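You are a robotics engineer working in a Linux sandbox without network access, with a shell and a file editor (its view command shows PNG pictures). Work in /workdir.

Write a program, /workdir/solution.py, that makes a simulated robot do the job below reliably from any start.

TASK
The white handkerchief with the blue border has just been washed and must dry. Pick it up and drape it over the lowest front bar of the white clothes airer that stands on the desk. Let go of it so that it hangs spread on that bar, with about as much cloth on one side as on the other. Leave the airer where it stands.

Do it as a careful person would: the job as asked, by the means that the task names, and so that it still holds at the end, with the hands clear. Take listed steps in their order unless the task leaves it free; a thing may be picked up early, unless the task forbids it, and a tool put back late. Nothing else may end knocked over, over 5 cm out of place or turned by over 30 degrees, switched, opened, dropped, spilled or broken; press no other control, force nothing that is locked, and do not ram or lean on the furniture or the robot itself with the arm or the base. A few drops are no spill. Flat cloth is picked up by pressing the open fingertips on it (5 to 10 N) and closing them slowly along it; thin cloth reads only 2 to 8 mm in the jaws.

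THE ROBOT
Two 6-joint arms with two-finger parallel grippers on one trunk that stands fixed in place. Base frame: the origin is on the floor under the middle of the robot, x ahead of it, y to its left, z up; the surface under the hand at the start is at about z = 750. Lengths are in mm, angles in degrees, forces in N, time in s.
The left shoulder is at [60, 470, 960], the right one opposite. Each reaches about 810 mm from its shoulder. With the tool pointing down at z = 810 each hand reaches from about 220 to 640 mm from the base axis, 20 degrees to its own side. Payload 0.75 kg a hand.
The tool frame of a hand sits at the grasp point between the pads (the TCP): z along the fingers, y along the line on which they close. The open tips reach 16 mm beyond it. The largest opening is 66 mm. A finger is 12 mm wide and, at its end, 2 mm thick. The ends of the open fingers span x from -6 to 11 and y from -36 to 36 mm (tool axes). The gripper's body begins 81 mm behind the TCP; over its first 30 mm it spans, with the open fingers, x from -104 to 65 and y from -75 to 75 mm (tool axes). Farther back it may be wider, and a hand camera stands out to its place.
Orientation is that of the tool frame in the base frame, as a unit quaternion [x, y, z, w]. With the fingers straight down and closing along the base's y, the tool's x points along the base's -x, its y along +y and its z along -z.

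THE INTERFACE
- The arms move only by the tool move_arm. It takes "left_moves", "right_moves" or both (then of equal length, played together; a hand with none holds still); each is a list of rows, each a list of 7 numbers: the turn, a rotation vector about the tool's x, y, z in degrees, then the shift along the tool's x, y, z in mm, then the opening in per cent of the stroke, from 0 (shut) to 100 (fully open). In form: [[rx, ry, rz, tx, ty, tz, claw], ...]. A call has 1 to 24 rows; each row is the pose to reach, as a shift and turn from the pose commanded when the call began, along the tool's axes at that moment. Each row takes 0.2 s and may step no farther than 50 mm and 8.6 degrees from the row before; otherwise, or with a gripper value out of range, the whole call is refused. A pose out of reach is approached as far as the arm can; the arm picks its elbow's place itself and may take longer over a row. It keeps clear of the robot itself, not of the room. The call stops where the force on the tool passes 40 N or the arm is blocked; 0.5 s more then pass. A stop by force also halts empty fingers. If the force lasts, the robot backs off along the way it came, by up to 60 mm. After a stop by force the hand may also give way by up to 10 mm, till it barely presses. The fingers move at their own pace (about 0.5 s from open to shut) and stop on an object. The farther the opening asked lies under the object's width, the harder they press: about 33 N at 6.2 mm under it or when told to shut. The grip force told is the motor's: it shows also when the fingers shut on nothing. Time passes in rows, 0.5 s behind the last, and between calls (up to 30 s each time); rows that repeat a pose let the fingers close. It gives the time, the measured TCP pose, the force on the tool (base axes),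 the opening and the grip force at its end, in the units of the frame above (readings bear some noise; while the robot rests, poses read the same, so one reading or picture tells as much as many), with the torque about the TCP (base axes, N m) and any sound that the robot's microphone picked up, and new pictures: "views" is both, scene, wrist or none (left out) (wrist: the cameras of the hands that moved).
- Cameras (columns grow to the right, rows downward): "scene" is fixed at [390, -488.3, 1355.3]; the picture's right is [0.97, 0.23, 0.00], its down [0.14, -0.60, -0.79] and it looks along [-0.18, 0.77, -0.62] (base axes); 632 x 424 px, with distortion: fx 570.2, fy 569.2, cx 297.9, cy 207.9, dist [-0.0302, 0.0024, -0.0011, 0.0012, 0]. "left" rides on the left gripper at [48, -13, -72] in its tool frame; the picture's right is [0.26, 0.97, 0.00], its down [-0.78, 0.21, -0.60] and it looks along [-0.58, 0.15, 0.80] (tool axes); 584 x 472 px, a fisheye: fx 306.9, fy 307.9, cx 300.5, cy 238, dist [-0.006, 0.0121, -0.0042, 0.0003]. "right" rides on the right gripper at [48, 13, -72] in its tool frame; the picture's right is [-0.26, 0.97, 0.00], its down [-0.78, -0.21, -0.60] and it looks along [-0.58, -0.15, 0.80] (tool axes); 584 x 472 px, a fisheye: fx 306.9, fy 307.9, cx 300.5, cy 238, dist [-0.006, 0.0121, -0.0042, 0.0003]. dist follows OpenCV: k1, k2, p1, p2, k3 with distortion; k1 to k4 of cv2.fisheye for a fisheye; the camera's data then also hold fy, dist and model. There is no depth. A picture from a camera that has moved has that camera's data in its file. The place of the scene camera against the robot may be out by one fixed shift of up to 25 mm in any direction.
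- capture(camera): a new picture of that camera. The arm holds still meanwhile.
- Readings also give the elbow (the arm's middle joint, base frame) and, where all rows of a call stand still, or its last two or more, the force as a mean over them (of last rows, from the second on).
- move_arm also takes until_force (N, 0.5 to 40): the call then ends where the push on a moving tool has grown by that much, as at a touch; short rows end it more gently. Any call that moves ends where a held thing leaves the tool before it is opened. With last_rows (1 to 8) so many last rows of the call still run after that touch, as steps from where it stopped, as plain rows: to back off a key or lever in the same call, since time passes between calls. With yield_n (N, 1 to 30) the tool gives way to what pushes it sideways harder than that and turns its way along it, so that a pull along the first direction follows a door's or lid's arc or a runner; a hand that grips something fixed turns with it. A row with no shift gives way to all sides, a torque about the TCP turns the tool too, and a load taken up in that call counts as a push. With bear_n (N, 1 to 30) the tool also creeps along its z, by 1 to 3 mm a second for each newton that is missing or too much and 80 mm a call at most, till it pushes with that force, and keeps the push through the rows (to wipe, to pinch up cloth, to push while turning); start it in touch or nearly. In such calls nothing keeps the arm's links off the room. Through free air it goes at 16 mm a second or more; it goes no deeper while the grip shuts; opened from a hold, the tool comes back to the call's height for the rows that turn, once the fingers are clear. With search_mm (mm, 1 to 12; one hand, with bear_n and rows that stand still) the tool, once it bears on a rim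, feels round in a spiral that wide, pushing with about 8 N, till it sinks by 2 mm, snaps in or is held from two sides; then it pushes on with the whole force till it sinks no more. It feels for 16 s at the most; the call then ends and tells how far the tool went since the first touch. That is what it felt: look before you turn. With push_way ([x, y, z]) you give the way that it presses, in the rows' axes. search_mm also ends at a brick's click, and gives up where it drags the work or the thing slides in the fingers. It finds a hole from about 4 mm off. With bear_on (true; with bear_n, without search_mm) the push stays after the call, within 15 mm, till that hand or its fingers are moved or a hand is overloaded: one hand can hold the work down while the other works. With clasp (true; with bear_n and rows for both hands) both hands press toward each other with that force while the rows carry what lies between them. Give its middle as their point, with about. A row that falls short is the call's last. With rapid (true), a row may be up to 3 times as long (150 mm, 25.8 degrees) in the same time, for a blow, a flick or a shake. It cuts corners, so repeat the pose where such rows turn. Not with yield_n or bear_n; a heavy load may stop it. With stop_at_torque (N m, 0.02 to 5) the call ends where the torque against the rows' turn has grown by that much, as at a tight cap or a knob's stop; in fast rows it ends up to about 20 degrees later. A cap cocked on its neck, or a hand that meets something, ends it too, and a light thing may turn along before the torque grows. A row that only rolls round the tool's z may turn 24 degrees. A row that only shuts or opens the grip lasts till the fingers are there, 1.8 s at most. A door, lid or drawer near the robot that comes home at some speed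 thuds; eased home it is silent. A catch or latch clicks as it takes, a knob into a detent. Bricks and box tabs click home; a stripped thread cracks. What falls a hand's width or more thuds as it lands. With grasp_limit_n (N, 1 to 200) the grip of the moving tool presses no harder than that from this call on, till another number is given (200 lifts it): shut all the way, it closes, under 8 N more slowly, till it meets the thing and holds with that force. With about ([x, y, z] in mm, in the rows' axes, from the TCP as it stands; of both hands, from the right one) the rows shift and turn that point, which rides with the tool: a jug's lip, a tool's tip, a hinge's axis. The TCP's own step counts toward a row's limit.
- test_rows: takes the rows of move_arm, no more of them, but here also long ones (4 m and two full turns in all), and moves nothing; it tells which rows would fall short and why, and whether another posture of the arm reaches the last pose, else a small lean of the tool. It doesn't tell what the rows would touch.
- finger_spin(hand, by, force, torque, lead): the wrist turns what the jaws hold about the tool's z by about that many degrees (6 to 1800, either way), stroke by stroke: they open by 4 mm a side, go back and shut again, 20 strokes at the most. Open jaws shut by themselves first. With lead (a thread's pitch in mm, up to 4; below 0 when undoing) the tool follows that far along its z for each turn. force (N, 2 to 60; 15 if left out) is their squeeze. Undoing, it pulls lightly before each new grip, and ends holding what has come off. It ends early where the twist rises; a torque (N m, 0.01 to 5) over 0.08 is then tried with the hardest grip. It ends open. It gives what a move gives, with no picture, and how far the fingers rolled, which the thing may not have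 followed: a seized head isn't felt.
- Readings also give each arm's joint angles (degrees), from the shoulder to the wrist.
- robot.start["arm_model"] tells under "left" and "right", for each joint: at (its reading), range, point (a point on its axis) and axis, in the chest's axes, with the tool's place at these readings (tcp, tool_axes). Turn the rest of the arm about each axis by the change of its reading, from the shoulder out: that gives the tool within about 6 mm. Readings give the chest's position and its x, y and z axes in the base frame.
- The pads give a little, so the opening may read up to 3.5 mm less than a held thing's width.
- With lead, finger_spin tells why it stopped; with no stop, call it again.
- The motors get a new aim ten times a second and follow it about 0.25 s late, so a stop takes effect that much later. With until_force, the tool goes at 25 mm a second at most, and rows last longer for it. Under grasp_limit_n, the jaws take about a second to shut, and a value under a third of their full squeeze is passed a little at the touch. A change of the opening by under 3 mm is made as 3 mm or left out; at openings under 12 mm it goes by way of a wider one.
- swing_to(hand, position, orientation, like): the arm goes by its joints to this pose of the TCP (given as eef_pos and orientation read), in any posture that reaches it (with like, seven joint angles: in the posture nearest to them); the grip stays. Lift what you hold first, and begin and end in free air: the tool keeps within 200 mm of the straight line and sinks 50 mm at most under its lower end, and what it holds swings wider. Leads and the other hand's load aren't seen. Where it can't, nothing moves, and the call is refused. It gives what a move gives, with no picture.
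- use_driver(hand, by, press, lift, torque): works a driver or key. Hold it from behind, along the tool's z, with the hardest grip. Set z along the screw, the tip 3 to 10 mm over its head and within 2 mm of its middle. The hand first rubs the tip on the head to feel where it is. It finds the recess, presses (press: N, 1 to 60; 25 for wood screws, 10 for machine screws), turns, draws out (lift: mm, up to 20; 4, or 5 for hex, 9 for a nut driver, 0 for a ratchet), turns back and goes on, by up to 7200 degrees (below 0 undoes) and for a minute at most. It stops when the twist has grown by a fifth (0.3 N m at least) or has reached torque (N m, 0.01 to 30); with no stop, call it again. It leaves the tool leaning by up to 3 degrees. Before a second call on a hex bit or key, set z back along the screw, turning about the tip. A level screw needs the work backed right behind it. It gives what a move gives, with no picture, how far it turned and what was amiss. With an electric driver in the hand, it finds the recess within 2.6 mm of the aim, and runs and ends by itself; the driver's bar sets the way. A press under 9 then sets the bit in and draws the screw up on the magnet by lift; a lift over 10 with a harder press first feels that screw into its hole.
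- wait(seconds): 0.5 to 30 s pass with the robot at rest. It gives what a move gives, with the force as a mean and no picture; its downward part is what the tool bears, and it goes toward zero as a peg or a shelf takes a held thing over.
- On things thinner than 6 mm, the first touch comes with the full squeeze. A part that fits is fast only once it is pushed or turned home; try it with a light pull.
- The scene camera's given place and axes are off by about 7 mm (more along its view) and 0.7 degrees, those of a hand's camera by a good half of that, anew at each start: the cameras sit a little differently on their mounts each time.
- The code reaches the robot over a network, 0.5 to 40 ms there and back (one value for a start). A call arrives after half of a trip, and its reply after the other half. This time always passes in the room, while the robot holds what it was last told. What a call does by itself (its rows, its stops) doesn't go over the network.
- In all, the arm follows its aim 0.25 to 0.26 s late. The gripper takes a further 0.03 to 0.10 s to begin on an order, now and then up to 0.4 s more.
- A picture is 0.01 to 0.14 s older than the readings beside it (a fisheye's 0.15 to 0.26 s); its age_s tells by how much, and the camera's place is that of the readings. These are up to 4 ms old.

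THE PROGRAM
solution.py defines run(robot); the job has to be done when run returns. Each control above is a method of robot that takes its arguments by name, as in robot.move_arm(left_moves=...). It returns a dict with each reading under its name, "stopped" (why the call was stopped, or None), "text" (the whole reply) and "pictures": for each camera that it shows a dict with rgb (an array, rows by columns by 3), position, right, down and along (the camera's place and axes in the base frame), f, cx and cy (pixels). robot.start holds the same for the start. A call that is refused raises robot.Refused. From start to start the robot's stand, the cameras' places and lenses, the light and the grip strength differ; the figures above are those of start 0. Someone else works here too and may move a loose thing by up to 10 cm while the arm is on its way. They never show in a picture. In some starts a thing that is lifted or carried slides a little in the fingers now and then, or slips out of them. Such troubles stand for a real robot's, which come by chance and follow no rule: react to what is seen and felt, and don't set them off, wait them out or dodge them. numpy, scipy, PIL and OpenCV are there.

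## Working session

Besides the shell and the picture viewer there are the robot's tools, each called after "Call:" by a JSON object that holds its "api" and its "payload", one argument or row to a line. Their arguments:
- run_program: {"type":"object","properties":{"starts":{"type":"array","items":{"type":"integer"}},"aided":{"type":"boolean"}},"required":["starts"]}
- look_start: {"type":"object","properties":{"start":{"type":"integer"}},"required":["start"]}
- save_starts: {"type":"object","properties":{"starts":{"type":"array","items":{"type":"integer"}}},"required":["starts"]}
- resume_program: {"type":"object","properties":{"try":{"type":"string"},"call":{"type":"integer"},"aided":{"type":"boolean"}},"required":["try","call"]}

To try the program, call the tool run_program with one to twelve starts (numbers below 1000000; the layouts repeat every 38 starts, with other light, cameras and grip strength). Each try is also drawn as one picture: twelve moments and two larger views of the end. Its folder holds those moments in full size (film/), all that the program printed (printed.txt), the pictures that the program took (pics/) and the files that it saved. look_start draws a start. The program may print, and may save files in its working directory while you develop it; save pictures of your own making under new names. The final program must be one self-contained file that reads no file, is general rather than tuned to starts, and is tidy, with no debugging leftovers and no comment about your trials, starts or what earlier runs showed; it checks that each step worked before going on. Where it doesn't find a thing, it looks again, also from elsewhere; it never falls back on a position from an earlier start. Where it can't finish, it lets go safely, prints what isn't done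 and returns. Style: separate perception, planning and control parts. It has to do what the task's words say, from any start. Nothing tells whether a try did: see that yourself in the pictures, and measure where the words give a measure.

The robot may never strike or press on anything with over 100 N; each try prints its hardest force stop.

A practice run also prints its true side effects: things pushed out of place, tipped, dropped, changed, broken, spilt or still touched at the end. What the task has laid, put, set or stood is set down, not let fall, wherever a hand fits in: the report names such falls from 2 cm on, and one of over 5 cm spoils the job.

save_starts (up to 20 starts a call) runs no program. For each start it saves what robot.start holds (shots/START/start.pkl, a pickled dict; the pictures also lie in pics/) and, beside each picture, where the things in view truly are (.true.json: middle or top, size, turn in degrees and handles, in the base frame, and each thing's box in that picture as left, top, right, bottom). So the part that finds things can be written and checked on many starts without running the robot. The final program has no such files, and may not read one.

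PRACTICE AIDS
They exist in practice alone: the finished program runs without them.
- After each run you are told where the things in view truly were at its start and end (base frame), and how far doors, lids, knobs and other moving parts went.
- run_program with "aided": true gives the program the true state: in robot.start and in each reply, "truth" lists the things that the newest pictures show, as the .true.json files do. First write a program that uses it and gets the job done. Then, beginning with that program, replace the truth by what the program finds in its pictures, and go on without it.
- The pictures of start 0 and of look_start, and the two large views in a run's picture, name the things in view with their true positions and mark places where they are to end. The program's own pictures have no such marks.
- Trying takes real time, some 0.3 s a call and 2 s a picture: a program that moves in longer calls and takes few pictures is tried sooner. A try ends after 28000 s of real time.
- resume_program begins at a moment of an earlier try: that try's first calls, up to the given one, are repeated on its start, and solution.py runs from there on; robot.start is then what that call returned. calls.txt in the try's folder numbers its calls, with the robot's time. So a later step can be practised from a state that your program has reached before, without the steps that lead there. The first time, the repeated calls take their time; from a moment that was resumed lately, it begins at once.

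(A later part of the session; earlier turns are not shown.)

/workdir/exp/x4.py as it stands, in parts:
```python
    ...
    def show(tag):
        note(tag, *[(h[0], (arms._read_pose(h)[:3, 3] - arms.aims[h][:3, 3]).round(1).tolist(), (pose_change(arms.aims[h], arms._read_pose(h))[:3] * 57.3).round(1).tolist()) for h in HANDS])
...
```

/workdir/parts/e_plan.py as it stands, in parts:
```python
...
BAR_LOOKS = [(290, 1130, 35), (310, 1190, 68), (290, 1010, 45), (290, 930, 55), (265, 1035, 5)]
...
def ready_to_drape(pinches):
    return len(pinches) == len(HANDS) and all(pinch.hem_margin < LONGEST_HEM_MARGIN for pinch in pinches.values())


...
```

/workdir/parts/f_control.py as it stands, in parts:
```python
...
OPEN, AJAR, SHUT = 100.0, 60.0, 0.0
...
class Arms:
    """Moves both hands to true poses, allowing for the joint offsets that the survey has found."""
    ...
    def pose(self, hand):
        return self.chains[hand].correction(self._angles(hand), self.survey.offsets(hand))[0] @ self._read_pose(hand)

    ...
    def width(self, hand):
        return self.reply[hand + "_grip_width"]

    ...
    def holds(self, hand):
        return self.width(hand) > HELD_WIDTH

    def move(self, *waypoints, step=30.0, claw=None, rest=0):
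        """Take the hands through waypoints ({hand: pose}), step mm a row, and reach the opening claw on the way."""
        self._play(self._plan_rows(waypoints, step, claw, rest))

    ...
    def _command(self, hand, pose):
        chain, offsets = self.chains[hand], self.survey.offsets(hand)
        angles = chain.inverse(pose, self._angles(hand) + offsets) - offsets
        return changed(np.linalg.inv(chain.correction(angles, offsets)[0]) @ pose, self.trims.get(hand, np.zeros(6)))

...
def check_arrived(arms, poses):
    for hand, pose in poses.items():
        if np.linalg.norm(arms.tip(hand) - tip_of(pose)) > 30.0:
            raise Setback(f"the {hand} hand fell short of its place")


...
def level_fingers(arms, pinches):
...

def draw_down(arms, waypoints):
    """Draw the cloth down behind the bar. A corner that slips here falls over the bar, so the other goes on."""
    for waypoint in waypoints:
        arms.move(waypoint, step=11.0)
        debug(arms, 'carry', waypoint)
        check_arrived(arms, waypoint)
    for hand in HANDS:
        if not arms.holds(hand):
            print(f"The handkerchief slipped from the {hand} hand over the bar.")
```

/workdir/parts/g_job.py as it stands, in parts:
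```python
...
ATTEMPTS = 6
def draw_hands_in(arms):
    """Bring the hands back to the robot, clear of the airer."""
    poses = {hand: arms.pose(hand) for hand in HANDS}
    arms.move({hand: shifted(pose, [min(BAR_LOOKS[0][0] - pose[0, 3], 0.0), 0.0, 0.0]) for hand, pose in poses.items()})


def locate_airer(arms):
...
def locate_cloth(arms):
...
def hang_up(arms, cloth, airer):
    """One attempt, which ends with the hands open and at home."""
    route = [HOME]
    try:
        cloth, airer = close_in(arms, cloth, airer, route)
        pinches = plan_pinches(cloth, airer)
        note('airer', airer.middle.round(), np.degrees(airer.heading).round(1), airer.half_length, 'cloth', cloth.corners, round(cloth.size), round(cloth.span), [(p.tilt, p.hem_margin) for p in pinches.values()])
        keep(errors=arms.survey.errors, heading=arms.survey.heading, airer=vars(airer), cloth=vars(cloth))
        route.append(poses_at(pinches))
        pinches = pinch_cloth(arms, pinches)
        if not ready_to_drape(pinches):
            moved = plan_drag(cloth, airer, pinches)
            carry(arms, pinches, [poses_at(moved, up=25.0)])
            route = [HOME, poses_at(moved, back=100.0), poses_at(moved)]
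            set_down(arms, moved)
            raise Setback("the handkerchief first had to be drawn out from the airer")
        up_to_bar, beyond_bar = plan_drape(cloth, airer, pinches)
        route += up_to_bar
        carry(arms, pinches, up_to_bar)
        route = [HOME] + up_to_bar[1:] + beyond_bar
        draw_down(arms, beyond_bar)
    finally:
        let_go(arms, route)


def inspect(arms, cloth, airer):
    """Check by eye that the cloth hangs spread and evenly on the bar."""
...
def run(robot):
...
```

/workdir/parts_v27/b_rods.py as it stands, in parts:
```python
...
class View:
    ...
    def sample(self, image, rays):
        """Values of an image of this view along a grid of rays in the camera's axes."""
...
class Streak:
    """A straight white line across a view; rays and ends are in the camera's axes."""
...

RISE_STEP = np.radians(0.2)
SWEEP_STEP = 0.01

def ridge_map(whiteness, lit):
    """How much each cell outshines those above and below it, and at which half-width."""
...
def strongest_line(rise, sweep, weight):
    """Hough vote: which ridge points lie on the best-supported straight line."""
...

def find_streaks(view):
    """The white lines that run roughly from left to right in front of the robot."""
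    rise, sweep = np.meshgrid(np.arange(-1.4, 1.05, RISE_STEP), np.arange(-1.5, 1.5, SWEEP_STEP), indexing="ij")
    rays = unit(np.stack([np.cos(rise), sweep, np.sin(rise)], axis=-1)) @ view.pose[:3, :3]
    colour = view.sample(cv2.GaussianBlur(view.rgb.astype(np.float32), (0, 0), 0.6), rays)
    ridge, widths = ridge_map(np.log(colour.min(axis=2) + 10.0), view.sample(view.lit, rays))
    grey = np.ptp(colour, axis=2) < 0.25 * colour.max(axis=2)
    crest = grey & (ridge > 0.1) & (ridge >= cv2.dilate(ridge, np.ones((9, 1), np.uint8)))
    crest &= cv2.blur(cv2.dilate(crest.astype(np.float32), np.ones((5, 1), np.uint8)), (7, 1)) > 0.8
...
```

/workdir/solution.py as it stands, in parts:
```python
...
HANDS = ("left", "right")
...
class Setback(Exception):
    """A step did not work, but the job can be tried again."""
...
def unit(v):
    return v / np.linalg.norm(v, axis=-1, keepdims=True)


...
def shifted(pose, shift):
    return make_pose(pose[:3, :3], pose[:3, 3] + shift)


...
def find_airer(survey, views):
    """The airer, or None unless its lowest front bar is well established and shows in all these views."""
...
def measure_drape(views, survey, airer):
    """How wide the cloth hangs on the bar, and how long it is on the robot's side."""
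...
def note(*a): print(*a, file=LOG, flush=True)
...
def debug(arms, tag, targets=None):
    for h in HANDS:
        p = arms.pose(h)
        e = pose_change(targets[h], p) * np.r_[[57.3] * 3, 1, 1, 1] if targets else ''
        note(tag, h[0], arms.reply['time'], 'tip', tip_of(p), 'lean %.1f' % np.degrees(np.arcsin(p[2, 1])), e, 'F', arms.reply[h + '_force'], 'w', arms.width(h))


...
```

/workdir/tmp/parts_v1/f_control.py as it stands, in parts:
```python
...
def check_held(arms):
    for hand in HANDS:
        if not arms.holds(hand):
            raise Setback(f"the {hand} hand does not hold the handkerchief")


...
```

```bash
cd /workdir; python3 - <<'EOF'
def sub(path, old, new):
    s = open(path).read()
    assert s.count(old) == 1, (path, old, s.count(old))
    open(path, 'w').write(s.replace(old, new))

s = open('parts/b_rods.py').read()
a = s.index('def find_streaks')
s = s[:a] + '''def crest_points(view):
    """Points on white ridges that run from left to right: their rise, sweep, ray, half-width and weight."""
    rise, sweep = np.meshgrid(np.arange(-1.4, 1.05, RISE_STEP), np.arange(-1.5, 1.5, SWEEP_STEP), indexing="ij")
    rays = unit(np.stack([np.cos(rise), sweep, np.sin(rise)], axis=-1)) @ view.pose[:3, :3]
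    colour = view.sample(cv2.GaussianBlur(view.rgb.astype(np.float32), (0, 0), 0.6), rays)
    ridge, widths = ridge_map(np.log(colour.min(axis=2) + 10.0), view.sample(view.lit, rays))
    grey = np.ptp(colour, axis=2) < 0.25 * colour.max(axis=2)
    crest = grey & (ridge > 0.1) & (ridge >= cv2.dilate(ridge, np.ones((9, 1), np.uint8)))
    crest &= cv2.blur(cv2.dilate(crest.astype(np.float32), np.ones((5, 1), np.uint8)), (7, 1)) > 0.8
    return rise[crest], sweep[crest], rays[crest], widths[crest], np.minimum(ridge[crest] / 0.3, 1.0)


def find_streaks(view):
    """The white lines that run roughly from left to right in front of the robot."""
    rise, sweep, rays, widths, weight = crest_points(view)
    streaks, free = [], np.ones(len(rays), bool)
    while free.sum() > 20 and len(streaks) < 10:
        voters = free.copy()
        voters[free] = strongest_line(rise[free], sweep[free], weight[free])
        if voters.sum() < 20:
            break
        members = voters
        for _ in range(3):
            middle, along, normal = np.linalg.svd(rays[members] * weight[members, None], full_matrices=False)[2]
            miss = np.abs(rays @ normal) * np.hypot(1.0, sweep) / RISE_STEP
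            close = free & (miss < 1.5 + 0.15 * widths)
            members = close if close.sum() >= 3 else members
        free &= ~voters & (miss > 4.0 + np.median(widths[members]))
        middle *= np.sign(middle[2])
        spread = np.std(rays[members] @ along)
        ends = unit(np.array([middle - spread * along, middle + spread * along]))
        streaks.append(Streak(view, rays[members], ends, weight[members].sum() * SWEEP_STEP))
    return streaks


'''
s = s.replace("RISE_STEP = np.radians(0.2)\n", "# Views are resampled by a ray's rise (its angle above level, seen from the side) and sweep (its slope to the left).\nRISE_STEP = np.radians(0.2)\n")
open('parts/b_rods.py', 'w').write(s)

sub('parts/g_job.py', 'raise Setback("the handkerchief first had to be drawn out from the airer")', 'raise Setback("the handkerchief first had to be laid out within reach of both hands")')
sub('parts/f_control.py', '''        raise


def draw_down''', '''        raise


def draw_down''')
EOF
cat > final.sh <<'EOF'
#!/bin/sh
cd /workdir
cat parts/[a-g]_*.py | grep -vE '^\s*(debug|note|keep|record)\(' | python3 -c "import sys; open('solution.py','w').write(sys.stdin.read().rstrip() + '\n')"
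python3 -c "import ast;ast.parse(open('solution.py').read())"
awk 'length > 120 {print FILENAME": "FNR": "length}' solution.py
EOF
chmod +x final.sh; ./final.sh; python3 -m pyflakes solution.py; python3 -m pycodestyle --max-line-length=120 solution.py 2>&1 | head; wc -l solution.py; sed -n '/^# -* planning/,$p' solution.py
grep -h "^airer" runs/027*/log.txt runs/025*/log.txt runs/024*/log.txt | python3 -c "
import sys,re
print([round(float(m[2])+float(m[5])) for m in (re.match(r'airer \[ ?([-\d.]+) +([-\d.]+) +([-\d.]+) ?\] ([-\d.]+) ([\d.]+)',l) for l in sys.stdin) if m])"
```

```text
python3.13: No module named pycodestyle
1033 solution.py
# ------------------------------------------------------------------ planning

# The fingertips' edge that meets the desk, in the tool frame.
TIP = np.array([9.0, 0.0, 16.0])
# The hand's side outline from that edge: (up along the fingers, towards the camera mount).
HAND_OUTLINE = np.array([
    (0, -2), (0, 15), (58, 36), (97, 41), (100, 51), (125, 54), (128, 74), (104, 117), (127, 127),
    (150, 79), (147, 51), (175, 51), (230, 41), (240, 9), (230, -21), (128, -21), (105, -26),
    (100, -53), (88, -57), (76, -46), (92, -19), (58, -18)], np.float32)
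HAND_HALF_WIDTH = 75.0
BAR_RADIUS = 4.0

HEM_MARGIN = 28.0
LONGEST_HEM_MARGIN = 48.0
SIDE_MARGIN = 44.0
LEAST_SIDE_MARGIN = 25.0
LEAST_HAND_SPAN = 204.0
DEEPEST_PINCH = -8.0
GREATEST_SKEW = np.radians(7.0)
FRONT = -10.0
SLACK = 6.0
STATIONS_BEFORE_BAR = 3

# Places of the fingertips for looking, as (x, z, tilt); all lie close to the robot.
BAR_LOOKS = [(290, 1130, 35), (310, 1190, 68), (290, 1010, 45), (290, 930, 55), (265, 1035, 5)]
MORE_BAR_LOOKS = [(270, 1150, 55), (270, 1070, 60), (270, 970, 40), (270, 1060, 25)]
CLOTH_LOOKS = [(265, 1035, 5), (270, 1100, 12), (280, 960, 20)]
DRAPE_LOOKS = [(270, 970, 40), (270, 1090, 28), (265, 1035, 5)]
LOOK_SPREAD = 130.0


def hand_pose(tip, tilt, heading=0.0, roll=0.0):
    """The tool pose with its fingertips at tip, the fingers tilted forward from straight down."""
    rotation = Rotation.from_euler("ZXY", [heading, np.radians(roll), np.radians(180.0 - tilt)]).as_matrix()
    return make_pose(rotation, tip - rotation @ TIP)


def tip_of(pose):
    return pose[:3, 3] + pose[:3, :3] @ TIP


def look_poses(x, z, tilt):
    return {hand: hand_pose(np.array([x, SIDE[hand] * LOOK_SPREAD, z]), tilt) for hand in HANDS}


HOME = look_poses(*CLOTH_LOOKS[0])


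def clearance(airer, ahead, up, tilt):
    """The gap between the bars and a hand whose tips are that far ahead of and above the lowest one."""
    sin, cos = np.sin(np.radians(tilt)), np.cos(np.radians(tilt))
    bars = np.vstack([(0.0, 0.0), airer.other_bars]) - (ahead, up)
    in_hand = bars @ np.array([[-sin, cos], [cos, sin]])
    return min(-cv2.pointPolygonTest(HAND_OUTLINE, tuple(map(float, bar)), True) for bar in in_hand) - BAR_RADIUS


@dataclass
class Pinch:
    """Where one hand pinches the cloth, and how much cloth lies beyond that point."""
    side: float
    point: np.ndarray
    tilt: float
    heading: float
    hem_margin: float

    def pose(self, back=0.0, up=0.0, inward=0.0, rock=0.0):
        """The hand drawn back along its fingers, raised, slid inward or rocked onto its inner finger."""
        tip = self.point + up * UP - self.side * inward * heading_axes(self.heading)[1]
        pose = hand_pose(tip, self.tilt, self.heading, self.side * rock)
        return shifted(pose, -back * pose[:3, 2])


def poses_at(pinches, **offsets):
    """A waypoint for both hands; one without a pinch stays at home."""
    return {**HOME, **{hand: pinch.pose(**offsets) for hand, pinch in pinches.items()}}


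def place_on_bar(airer, half_span):
    """The place along the bar nearest to the robot's middle that leaves room for hands so far to each side."""
    room = airer.half_length - half_span - HAND_HALF_WIDTH - 25.0
    if room < 0.0:
        raise Setback("the bar is too short for both hands")
    return np.clip(airer.local(airer.middle * [1.0, 0.0, 1.0])[1], -room, room)


def way_to_front(cloth, airer, hand, span):
    """The shift that takes a far corner to its end of an edge of this span, square in front of the bar."""
    left = place_on_bar(airer, 0.5 * span - SIDE_MARGIN) + 0.5 * SIDE[hand] * span
    return (airer.point(FRONT, left, 0.0) - cloth.corners[hand]) * [1.0, 1.0, 0.0]


def plan_pinches(cloth, airer):
    """A pinch inside each far corner that a hand can reach between the airer's legs and in front of its bar.

    Of corners that lie too close together for both hands, the one that is farther out of place is taken.
    """
    forward, leftward = heading_axes(cloth.heading)
    heading = np.clip(cloth.heading, airer.heading - GREATEST_SKEW, airer.heading + GREATEST_SKEW)
    room = 0.5 * (cloth.span - LEAST_HAND_SPAN)
    side_margin = np.clip(room, LEAST_SIDE_MARGIN, SIDE_MARGIN)
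    pinches = {}
    for hand, corner in cloth.corners.items():
        point = corner - HEM_MARGIN * forward - SIDE[hand] * side_margin * leftward
        too_deep = max(airer.local(point)[0] - DEEPEST_PINCH, 0.0)
        point = point - too_deep * forward
        ahead, left, up = airer.local(point)
        tilt = next((tilt for tilt in (15.0, 25.0, 35.0) if clearance(airer, ahead, up, tilt) > 45.0), 37.0)
        if abs(left) < airer.half_length - HAND_HALF_WIDTH:
            pinches[hand] = Pinch(SIDE[hand], point, tilt, heading, HEM_MARGIN + too_deep)
    if not pinches:
        raise Setback("no hand fits at the handkerchief's corners")
    if room < LEAST_SIDE_MARGIN:
        hand = max(pinches, key=lambda hand: np.linalg.norm(way_to_front(cloth, airer, hand, cloth.size)))
        return {hand: pinches[hand]}
    return pinches


def ready_to_drape(pinches):
    return len(pinches) == len(HANDS) and all(pinch.hem_margin < LONGEST_HEM_MARGIN for pinch in pinches.values())


def plan_drag(cloth, airer, pinches):
    """Where to take these pinches so that the cloth comes to lie spread where both hands can reach its corners."""
    span = cloth.span if len(pinches) == len(HANDS) else cloth.size
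    return {hand: replace(pinch, point=pinch.point + way_to_front(cloth, airer, hand, span), heading=airer.heading)
            for hand, pinch in pinches.items()}


def corridor(pull):
    """Stations (ahead, up, tilt) over the lowest bar and under the next, ending pull away from it."""
    return [(-85.0, -25.0, 35.0), (-78.0, 50.0, 38.0), (-42.0, 76.0, 42.0), (-6.0, 75.0, 45.0),
            (30.0, 50.0, 52.0), (58.0, 16.0, 38.0), (min(86.0, pull - 10.0), 0.0, 30.0),
            (0.99 * pull, -0.15 * pull, 29.0)]


def plan_drape(cloth, airer, pinches):
    """Waypoints that draw half of the cloth over the bar, squared up: those up to the bar and those beyond."""
    half_span = 0.5 * (np.linalg.norm(pinches["left"].point - pinches["right"].point) - SLACK)
    middle = place_on_bar(airer, half_span)
    poses = {}
    for hand, pinch in pinches.items():
        stations = corridor(0.5 * cloth.size - pinch.hem_margin - BAR_RADIUS)
        if min(clearance(airer, *station) for station in stations) < 15.0:
            raise Setback("the hands do not fit between the bars")
        left = middle + pinch.side * half_span
        poses[hand] = [hand_pose(airer.point(ahead, left, up), tilt, airer.heading) for ahead, up, tilt in stations]
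    waypoints = [dict(zip(poses, pair)) for pair in zip(*poses.values())]
    return waypoints[:STATIONS_BEFORE_BAR], waypoints[STATIONS_BEFORE_BAR:]


# ------------------------------------------------------------------- control

OPEN, AJAR, SHUT = 100.0, 60.0, 0.0
STROKE = 66.0
CLAW_STEP = 6.0
TURN_STEP = np.radians(7.0)
MAX_ROWS = 24
FINGER_THICKNESS = 2.0
HELD_WIDTH = 0.7
PRESS_FORCE = 8.0
ARM_STIFFNESS = 0.8
ROCK = 3.5
INWARD_SLIDE = 12.0


class Arms:
    """Moves both hands to true poses, allowing for the joint offsets that the survey has found."""

    def __init__(self, robot):
        self.robot, self.reply = robot, robot.start
        self.chains = {hand: Chain(robot.start, hand) for hand in HANDS}
        self.survey = Survey(self.chains)
        self.aims = {hand: self._read_pose(hand) for hand in HANDS}
        self.claw = min(OPEN, OPEN * self.width("left") / STROKE)
        self.trims = {}

    def pose(self, hand):
        return self.chains[hand].correction(self._angles(hand), self.survey.offsets(hand))[0] @ self._read_pose(hand)

    def tip(self, hand):
        return tip_of(self.pose(hand))

    def lean(self, hand):
        """By how many radians the line between the fingertips rises to the left."""
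        return np.arcsin(self.pose(hand)[2, 1])

    def width(self, hand):
        return self.reply[hand + "_grip_width"]

    def lift_force(self, hand):
        return self.reply[hand + "_force"][2]

    def holds(self, hand):
        return self.width(hand) > HELD_WIDTH

    def move(self, *waypoints, step=30.0, claw=None, rest=0):
        """Take the hands through waypoints ({hand: pose}), step mm a row, and reach the opening claw on the way."""
        self._play(self._plan_rows(waypoints, step, claw, rest))

    def look(self, waypoint, step=30.0, claw=None):
        """Move, come to rest and return both hand cameras' views."""
        self._play(self._plan_rows([waypoint], step, claw, 2), views="wrist")
        return [View(hand, self.reply["pictures"][hand], self._angles(hand)) for hand in HANDS]

    def grip(self, claw):
        """Change the opening where the hands are and let the fingers finish."""
        self._play([(self.aims, 0.5 * (self.claw + claw))] + [(self.aims, claw)] * 4)

    def trim(self, hand, change):
        """Add a turn and shift to this hand's later commands, against the joints' sag and friction."""
        self.trims[hand] = self.trims.get(hand, 0.0) + change

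    def drop_trims(self):
        self.trims = {}

    def _angles(self, hand):
        return self.chains[hand].angles(self.reply[hand + "_joint angles"])

    def _read_pose(self, hand):
        rotation = Rotation.from_quat(self.reply[hand + "_orientation"]).as_matrix()
        return make_pose(rotation, self.reply[hand + "_eef_pos"])

    def _command(self, hand, pose):
        chain, offsets = self.chains[hand], self.survey.offsets(hand)
        angles = chain.inverse(pose, self._angles(hand) + offsets) - offsets
        return changed(np.linalg.inv(chain.correction(angles, offsets)[0]) @ pose, self.trims.get(hand, np.zeros(6)))

    def _plan_rows(self, waypoints, step, claw, rest):
        """Rows as (aims, opening)."""
        claw = self.claw if claw is None else claw
        fewest = max(1.0, abs(claw - self.claw) / CLAW_STEP / len(waypoints))
        aims = [self.aims]
        for waypoint in waypoints:
            start = aims[-1]
            changes = {hand: pose_change(start[hand], self._command(hand, waypoint[hand])) for hand in HANDS}
            turn, shift = np.linalg.norm(np.reshape(list(changes.values()), (-1, 2, 3)), axis=2).max(axis=0)
            count = int(np.ceil(max(turn / TURN_STEP, shift / step, fewest)))
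            aims += [{hand: changed(start[hand], changes[hand] * k / count) for hand in HANDS}
                     for k in range(1, count + 1)]
        rows = list(zip(aims, np.linspace(self.claw, claw, len(aims))))[1:]
        return rows + rows[-1:] * rest

    def _play(self, rows, **last_call):
        while rows:
            chunk, rows = rows[:MAX_ROWS], rows[MAX_ROWS:]
            moves = {hand + "_moves": [self._row(hand, aims[hand], claw) for aims, claw in chunk] for hand in HANDS}
            try:
                self.reply = self.robot.move_arm(**moves, **({} if rows else last_call))
            except self.robot.Refused as refusal:
                raise Setback(f"a move was refused: {refusal}") from refusal
            if self.reply["stopped"]:
                rows = self._take_stop(chunk) + rows
            else:
                self.aims, self.claw = chunk[-1]

    def _take_stop(self, rows):
        """The rows still to play after cloth has moved in the fingers; other stops are setbacks."""
        self.aims = {hand: self._read_pose(hand) for hand in HANDS}
        shift = re.search(r"row (\d+).*held thing", self.reply["stopped"])
        if shift and len(rows) > 1:
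            return rows[min(int(shift[1]), len(rows) - 1):]
        raise Setback(f"a move was {self.reply['stopped']}")

    def _row(self, hand, pose, claw):
        relative = np.linalg.inv(self.aims[hand]) @ pose
        turn = Rotation.from_matrix(relative[:3, :3]).as_rotvec(degrees=True)
        return [float(value) for value in (*turn, *relative[:3, 3], claw)]


def check_arrived(arms, poses):
    for hand, pose in poses.items():
        if np.linalg.norm(arms.tip(hand) - tip_of(pose)) > 30.0:
            raise Setback(f"the {hand} hand fell short of its place")


def go_back(arms, route, step):
    """Return to the start of a route of waypoints from the leg that the hands are on."""
    here = np.ravel([arms.tip(hand) for hand in HANDS])
    places = np.array([np.ravel([tip_of(poses[hand]) for hand in HANDS]) for poses in route])
    legs = np.diff(places, axis=0, append=places[-1:])
    shares = np.clip(np.sum((here - places) * legs, axis=1) / (np.sum(legs ** 2, axis=1) + 1e-9), 0.0, 1.0)
    leg = np.linalg.norm(places + shares[:, None] * legs - here, axis=1).argmin()
    arms.move(*route[leg::-1], step=step)


def let_go(arms, route):
    """Open the hands and withdraw them along a route that begins at home."""
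    arms.drop_trims()
    for _ in range(3):
        try:
            arms.grip(max(arms.claw, AJAR))
            go_back(arms, route, step=14.0)
            check_arrived(arms, route[0])
            return
        except Setback as setback:
            print("While withdrawing:", setback)
    raise Failure("the hands could not be drawn clear")


def press_on_cloth(arms, pinches):
    """Set the open fingertips on the cloth, trimming the commands until they press with PRESS_FORCE."""
    hover = poses_at(pinches, up=14.0)
    arms.move(poses_at(pinches, up=35.0), hover, step=8.0, rest=1)
    check_arrived(arms, hover)
    free_force = {hand: arms.lift_force(hand) for hand in pinches}
    for hand, pinch in pinches.items():
        arms.trim(hand, pose_change(arms.pose(hand), pinch.pose(up=8.0)))
    for _ in range(4):
        arms.move(poses_at(pinches), step=2.5, rest=1)
        missing = {hand: PRESS_FORCE - (arms.lift_force(hand) - free_force[hand]) for hand in pinches}
        if max(missing.values()) < 2.0:
            return
        for hand, force in missing.items():
            arms.trim(hand, np.r_[np.zeros(3), -UP * np.clip(force, 0.0, PRESS_FORCE) / ARM_STIFFNESS])
    raise Setback("the fingertips did not meet the desk")


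def feel_level(arms, pinches):
    """The leans at which both fingers touch: rocked away from that to either side, a pressing hand rises."""
    felt = {hand: [] for hand in pinches}
    for rock in (ROCK, -ROCK):
        arms.move(poses_at(pinches, rock=rock), rest=1)
        for hand in pinches:
            felt[hand].append((arms.lean(hand), arms.tip(hand)[2]))
    levels = {}
    for hand in pinches:
        (low_lean, low_z), (high_lean, high_z) = sorted(felt[hand])
        level = 0.5 * (low_lean + high_lean) + (low_z - high_z) / (arms.width(hand) + FINGER_THICKNESS)
        levels[hand] = np.clip(level, low_lean, high_lean)
    return levels


def level_fingers(arms, pinches):
    levels = feel_level(arms, pinches)
    for _ in range(4):
        arms.move(poses_at(pinches), rest=1)
        errors = {hand: levels[hand] - arms.lean(hand) for hand in pinches}
        if max(map(abs, errors.values())) < np.radians(0.3):
            return
        for hand, error in errors.items():
            arms.trim(hand, np.r_[error * heading_axes(pinches[hand].heading)[0], np.zeros(3)])


def pinch_cloth(arms, pinches):
    """Shut the hands on a fold each. Returns the pinches as made.

    The hands slide inward as they begin to shut, so that their inner fingers do not pull the cloth from each other.
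    """
    press_on_cloth(arms, pinches)
    level_fingers(arms, pinches)
    slid = poses_at(pinches, inward=INWARD_SLIDE)
    arms.move(slid, slid, claw=SHUT, rest=2)
    arms.drop_trims()
    return {hand: replace(pinch, point=arms.tip(hand)) for hand, pinch in pinches.items()}


def set_down(arms, pinches):
    """Put the pinched folds on the desk and smooth them out with the opening fingers."""
    press_on_cloth(arms, pinches)
    arms.move(poses_at(pinches, inward=-2.0 * INWARD_SLIDE), claw=OPEN, rest=1)
    arms.drop_trims()
    arms.move(poses_at(pinches, inward=-INWARD_SLIDE, up=35.0), step=14.0)


def carry(arms, pinches, waypoints):
    """Lift the cloth and carry it through the waypoints. If that fails, lay it back where it was taken."""
    path = [poses_at(pinches, back=15.0, up=25.0)] + waypoints
    try:
        for waypoint in path:
            arms.move(waypoint, step=11.0)
            for hand in pinches:
                if not arms.holds(hand):
                    raise Setback(f"the {hand} hand does not hold the handkerchief")
            check_arrived(arms, waypoint)
    except Setback:
        go_back(arms, path, step=11.0)
        set_down(arms, pinches)
        raise



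def draw_down(arms, waypoints):
    """Draw the cloth down behind the bar. A corner that slips here falls over the bar, so the other goes on."""
    for waypoint in waypoints:
        arms.move(waypoint, step=11.0)
        check_arrived(arms, waypoint)
    for hand in HANDS:
        if not arms.holds(hand):
            print(f"The handkerchief slipped from the {hand} hand over the bar.")

# ------------------------------------------------------------------- the job

ATTEMPTS = 6


def draw_hands_in(arms):
    """Bring the hands back to the robot, clear of the airer."""
    poses = {hand: arms.pose(hand) for hand in HANDS}
    arms.move({hand: shifted(pose, [min(BAR_LOOKS[0][0] - pose[0, 3], 0.0), 0.0, 0.0]) for hand, pose in poses.items()})


def locate_airer(arms):
    arms.survey = Survey(arms.chains)
    for looks in (BAR_LOOKS, MORE_BAR_LOOKS):
        for look in looks:
            arms.survey.add(arms.look(look_poses(*look), claw=OPEN))
        arms.survey.solve()
        airer = find_airer(arms.survey, [])
        if airer:
            return airer
    raise Setback("the airer's lowest front bar was not found")


def locate_cloth(arms):
    views = []
    for look in CLOTH_LOOKS:
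        views += arms.look(look_poses(*look))
        cloth = find_cloth(views, arms.survey)
        if cloth:
            return cloth
    raise Setback("the handkerchief's far corners were not found")


def close_in(arms, cloth, airer, route):
    """Come up to the far corners, looking again on the way. Returns the cloth and the airer as seen last."""
    for back in (150.0, 65.0):
        pinches = plan_pinches(cloth, airer)
        route.append(poses_at(pinches, back=back))
        views = arms.look(route[-1], step=20.0)
        close_views = [view for view in views if view.hand in pinches]
        arms.survey.add(close_views)
        arms.survey.refine()
        airer, cloth = find_airer(arms.survey, close_views), refine_cloth(cloth, views, arms.survey, pinches)
        if airer is None or cloth is None:
            raise Setback(f"the {'handkerchief' if airer else 'airer'} is not where it was seen")
    return cloth, airer


def hang_up(arms, cloth, airer):
    """One attempt, which ends with the hands open and at home."""
    route = [HOME]
    try:
        cloth, airer = close_in(arms, cloth, airer, route)
        pinches = plan_pinches(cloth, airer)
        route.append(poses_at(pinches))
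        pinches = pinch_cloth(arms, pinches)
        if not ready_to_drape(pinches):
            moved = plan_drag(cloth, airer, pinches)
            carry(arms, pinches, [poses_at(moved, up=25.0)])
            route = [HOME, poses_at(moved, back=100.0), poses_at(moved)]
            set_down(arms, moved)
            raise Setback("the handkerchief first had to be laid out within reach of both hands")
        up_to_bar, beyond_bar = plan_drape(cloth, airer, pinches)
        route += up_to_bar
        carry(arms, pinches, up_to_bar)
        route = [HOME] + up_to_bar[1:] + beyond_bar
        draw_down(arms, beyond_bar)
    finally:
        let_go(arms, route)


def inspect(arms, cloth, airer):
    """Check by eye that the cloth hangs spread and evenly on the bar."""
    views = [view for look in DRAPE_LOOKS for view in arms.look(look_poses(*look), claw=OPEN)]
    width, near_length = measure_drape(views, arms.survey, airer)
    spread, near_share = width / cloth.size, near_length / cloth.size
    report = f"{spread:.0%} of its width lies on the bar, {near_share:.0%} of its length on the near side"
    if spread < 0.3:
        raise Setback("the handkerchief did not stay on the bar")
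    if spread < 0.8 or not 0.38 < near_share < 0.62:
        raise Failure(f"the handkerchief hangs unevenly: {report}")
    print(f"Done, the handkerchief hangs: {report}.")


def run(robot):
    arms = Arms(robot)
    try:
        draw_hands_in(arms)
        size = 0.0
        for _ in range(ATTEMPTS):
            try:
                airer, cloth = locate_airer(arms), locate_cloth(arms)
                size = cloth.size = max(size, cloth.size)
                hang_up(arms, cloth, airer)
                inspect(arms, cloth, airer)
                return
            except Setback as setback:
                print("Starting over:", setback)
        raise Failure("the handkerchief does not hang on the bar")
    except (Setback, Failure) as trouble:
        print("Not done:", trouble)
[173, 182, 172, 166, 183, 177, 174, 174, 174, 171, 174, 168, 171, 172, 177, 182, 172, 172, 172, 170, 172, 171, 177, 176, 176, 176, 177, 216, 176]Traceback (most recent call last):
  File "<stdin>", line 48, in <module>
  File "<stdin>", line 3, in sub
AssertionError: ('parts/f_control.py', '        raise\n\n\ndef draw_down', 0)
python3.13: No module named pyflakes
```

```bash
cd /workdir; python3 - <<'EOF'
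def sub(path, old, new):
    s = open(path).read()
    assert s.count(old) == 1, (path, old, s.count(old))
    open(path, 'w').write(s.replace(old, new))

s = open('parts/f_control.py').read()
a = s.index('def draw_down')
s = s[:a].rstrip() + '''


def draw_down(arms, waypoints):
    """Draw the cloth down behind the bar as far as the hands get.

    A corner that slips here falls over the bar, so the other hand goes on. The final look judges the outcome.
    """
    try:
        for waypoint in waypoints:
            arms.move(waypoint, step=CARRY_STEP)
            debug(arms, 'carry', waypoint)
            check_arrived(arms, waypoint)
        check_held(arms, HANDS)
    except Setback as setback:
        print("Behind the bar:", setback)


'''
open('parts/f_control.py', 'w').write(s)
F = 'parts/f_control.py'
sub(F, '''            for hand in pinches:
                if not arms.holds(hand):
                    raise Setback(f"the {hand} hand does not hold the handkerchief")
''', '''            check_held(arms, pinches)
''')
sub(F, '''    def holds(self, hand):
        return self.width(hand) > HELD_WIDTH

''', '')
sub(F, '''def go_back(''', '''def check_held(arms, hands):
    for hand in hands:
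        if arms.width(hand) < HELD_WIDTH:
            raise Setback(f"the {hand} hand does not hold the handkerchief")


def go_back(''')
sub(F, "            arms.move(waypoint, step=11.0)\n", "            arms.move(waypoint, step=CARRY_STEP)\n")
sub(F, "go_back(arms, path, step=11.0)", "go_back(arms, path, step=CARRY_STEP)")
sub(F, '''OPEN, AJAR, SHUT = 100.0, 60.0, 0.0
STROKE = 66.0
CLAW_STEP = 6.0
TURN_STEP = np.radians(7.0)
MAX_ROWS = 24
FINGER_THICKNESS = 2.0
HELD_WIDTH = 0.7
PRESS_FORCE = 8.0
ARM_STIFFNESS = 0.8
ROCK = 3.5
INWARD_SLIDE = 12.0
''', '''OPEN, AJAR, SHUT = 100.0, 60.0, 0.0     # per cent of the stroke
STROKE = 66.0
FINGER_THICKNESS = 2.0
MAX_ROWS = 24
CLAW_STEP = 6.0                         # per cent in one row
TURN_STEP = np.radians(7.0)             # in one row
CARRY_STEP = 11.0                       # in one row, with the cloth in the hands
HELD_WIDTH = 0.7                        # shut fingers read more than this on cloth
PRESS_FORCE = 8.0                       # N
ARM_STIFFNESS = 0.8                     # N for each mm commanded into the desk
ROCK = 3.5                              # to either side, to feel for the desk's level
INWARD_SLIDE = 12.0                     # of each hand while it shuts
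''')
sub(F, '''def level_fingers(arms, pinches):
''', '''def level_fingers(arms, pinches):
    """Lean each hand so that both of its fingertips bear on the cloth."""
''')
sub(F, '''"""Set the open fingertips on the cloth, trimming''', '''"""Set the fingertips on the cloth, trimming''')
sub(F, '''    def pose(self, hand):
''', '''    def pose(self, hand):
        """Where the hand truly is."""
''')
sub(F, '''    def _command(self, hand, pose):
''', '''    def _command(self, hand, pose):
        """The pose to ask for so that the hand truly gets to this one."""
''')

E = 'parts/e_plan.py'
sub(E, '''HEM_MARGIN = 28.0
LONGEST_HEM_MARGIN = 48.0
SIDE_MARGIN = 44.0
LEAST_SIDE_MARGIN = 25.0
LEAST_HAND_SPAN = 204.0
DEEPEST_PINCH = -8.0
GREATEST_SKEW = np.radians(7.0)
FRONT = -10.0
SLACK = 6.0
STATIONS_BEFORE_BAR = 3
''', '''HEM_MARGIN, LONGEST_HEM_MARGIN = 28.0, 48.0     # from a pinch to the cloth's far edge
SIDE_MARGIN, LEAST_SIDE_MARGIN = 44.0, 25.0     # from a pinch to the cloth's side edge
LEAST_HAND_SPAN = 204.0                         # between the pinches, to keep the hands apart
DEEPEST_PINCH = -8.0                            # ahead of the bar, for the hand to stay in front of it
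GREATEST_SKEW = np.radians(7.0)                 # of a hand against the bar
FRONT = -10.0                                   # ahead of the bar, where a far edge out of reach is laid
SLACK = 6.0                                     # in the cloth between the carrying hands
STATIONS_BEFORE_BAR = 3
''')
sub(E, '''def ready_to_drape(pinches):
''', '''def ready_to_drape(pinches):
    """Whether both hands have the cloth near enough to its far edge."""
''')

G = 'parts/g_job.py'
sub(G, '''    arms.move({hand: shifted(pose, [min(BAR_LOOKS[0][0] - pose[0, 3], 0.0), 0.0, 0.0]) for hand, pose in poses.items()})
''', '''    too_far = {hand: max(pose[0, 3] - BAR_LOOKS[0][0], 0.0) for hand, pose in poses.items()}
    arms.move({hand: shifted(pose, [-too_far[hand], 0.0, 0.0]) for hand, pose in poses.items()})
''')
sub(G, '''def locate_airer(arms):
''', '''def locate_airer(arms):
    """Survey the bars afresh, from further places if the first ones do not settle it."""
''')
sub(G, '''def locate_cloth(arms):
''', '''def locate_cloth(arms):
    """Look down from one place after another until both far corners show."""
''')
sub(G, '''    """One attempt, which ends with the hands open and at home."""''', '''    """One attempt. However it ends, the hands open and go home by the route as it then stands."""''')
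sub(G, "def inspect(arms, cloth, airer):", "def inspect(arms, cloth):")
sub(G, "measure_drape(views, arms.survey, airer)", "measure_drape(views, arms.survey, find_airer(arms.survey, []))")
s = open(G).read()
a = s.index('def run(robot)')
s = s[:a] + '''def run(robot):
    arms, size = Arms(robot), 0.0
    for _ in range(ATTEMPTS):
        try:
            draw_hands_in(arms)
            airer, cloth = locate_airer(arms), locate_cloth(arms)
            size = cloth.size = max(size, cloth.size)
            hang_up(arms, cloth, airer)
            inspect(arms, cloth)
            return
        except Setback as setback:
            print("Setback:", setback)
            note('SETBACK', setback)
        except Failure as failure:
            print("Not done:", failure)
            return
    print("Not done: the handkerchief does not hang on the bar")
'''
open(G, 'w').write(s)
EOF
./final.sh; python3 - <<'EOF'
import ast,re
src=open('/workdir/solution.py').read(); t=ast.parse(src)
names=[n.name for n in ast.walk(t) if isinstance(n,(ast.FunctionDef,ast.ClassDef))]+[x.id for n in t.body if isinstance(n,ast.Assign) for tg in n.targets for x in ast.walk(tg) if isinstance(x,ast.Name)]
print('unused:',[n for n in names if len(re.findall(r'\b'+n+r'\b',src))<2])
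print('triple blank:', len(re.findall(r'\n\n\n\n',src)), 'trailing ws:', len(re.findall(r' +\n',src)))
EOF
./build.sh
```

```text
unused: []
triple blank: 0 trailing ws: 0
```

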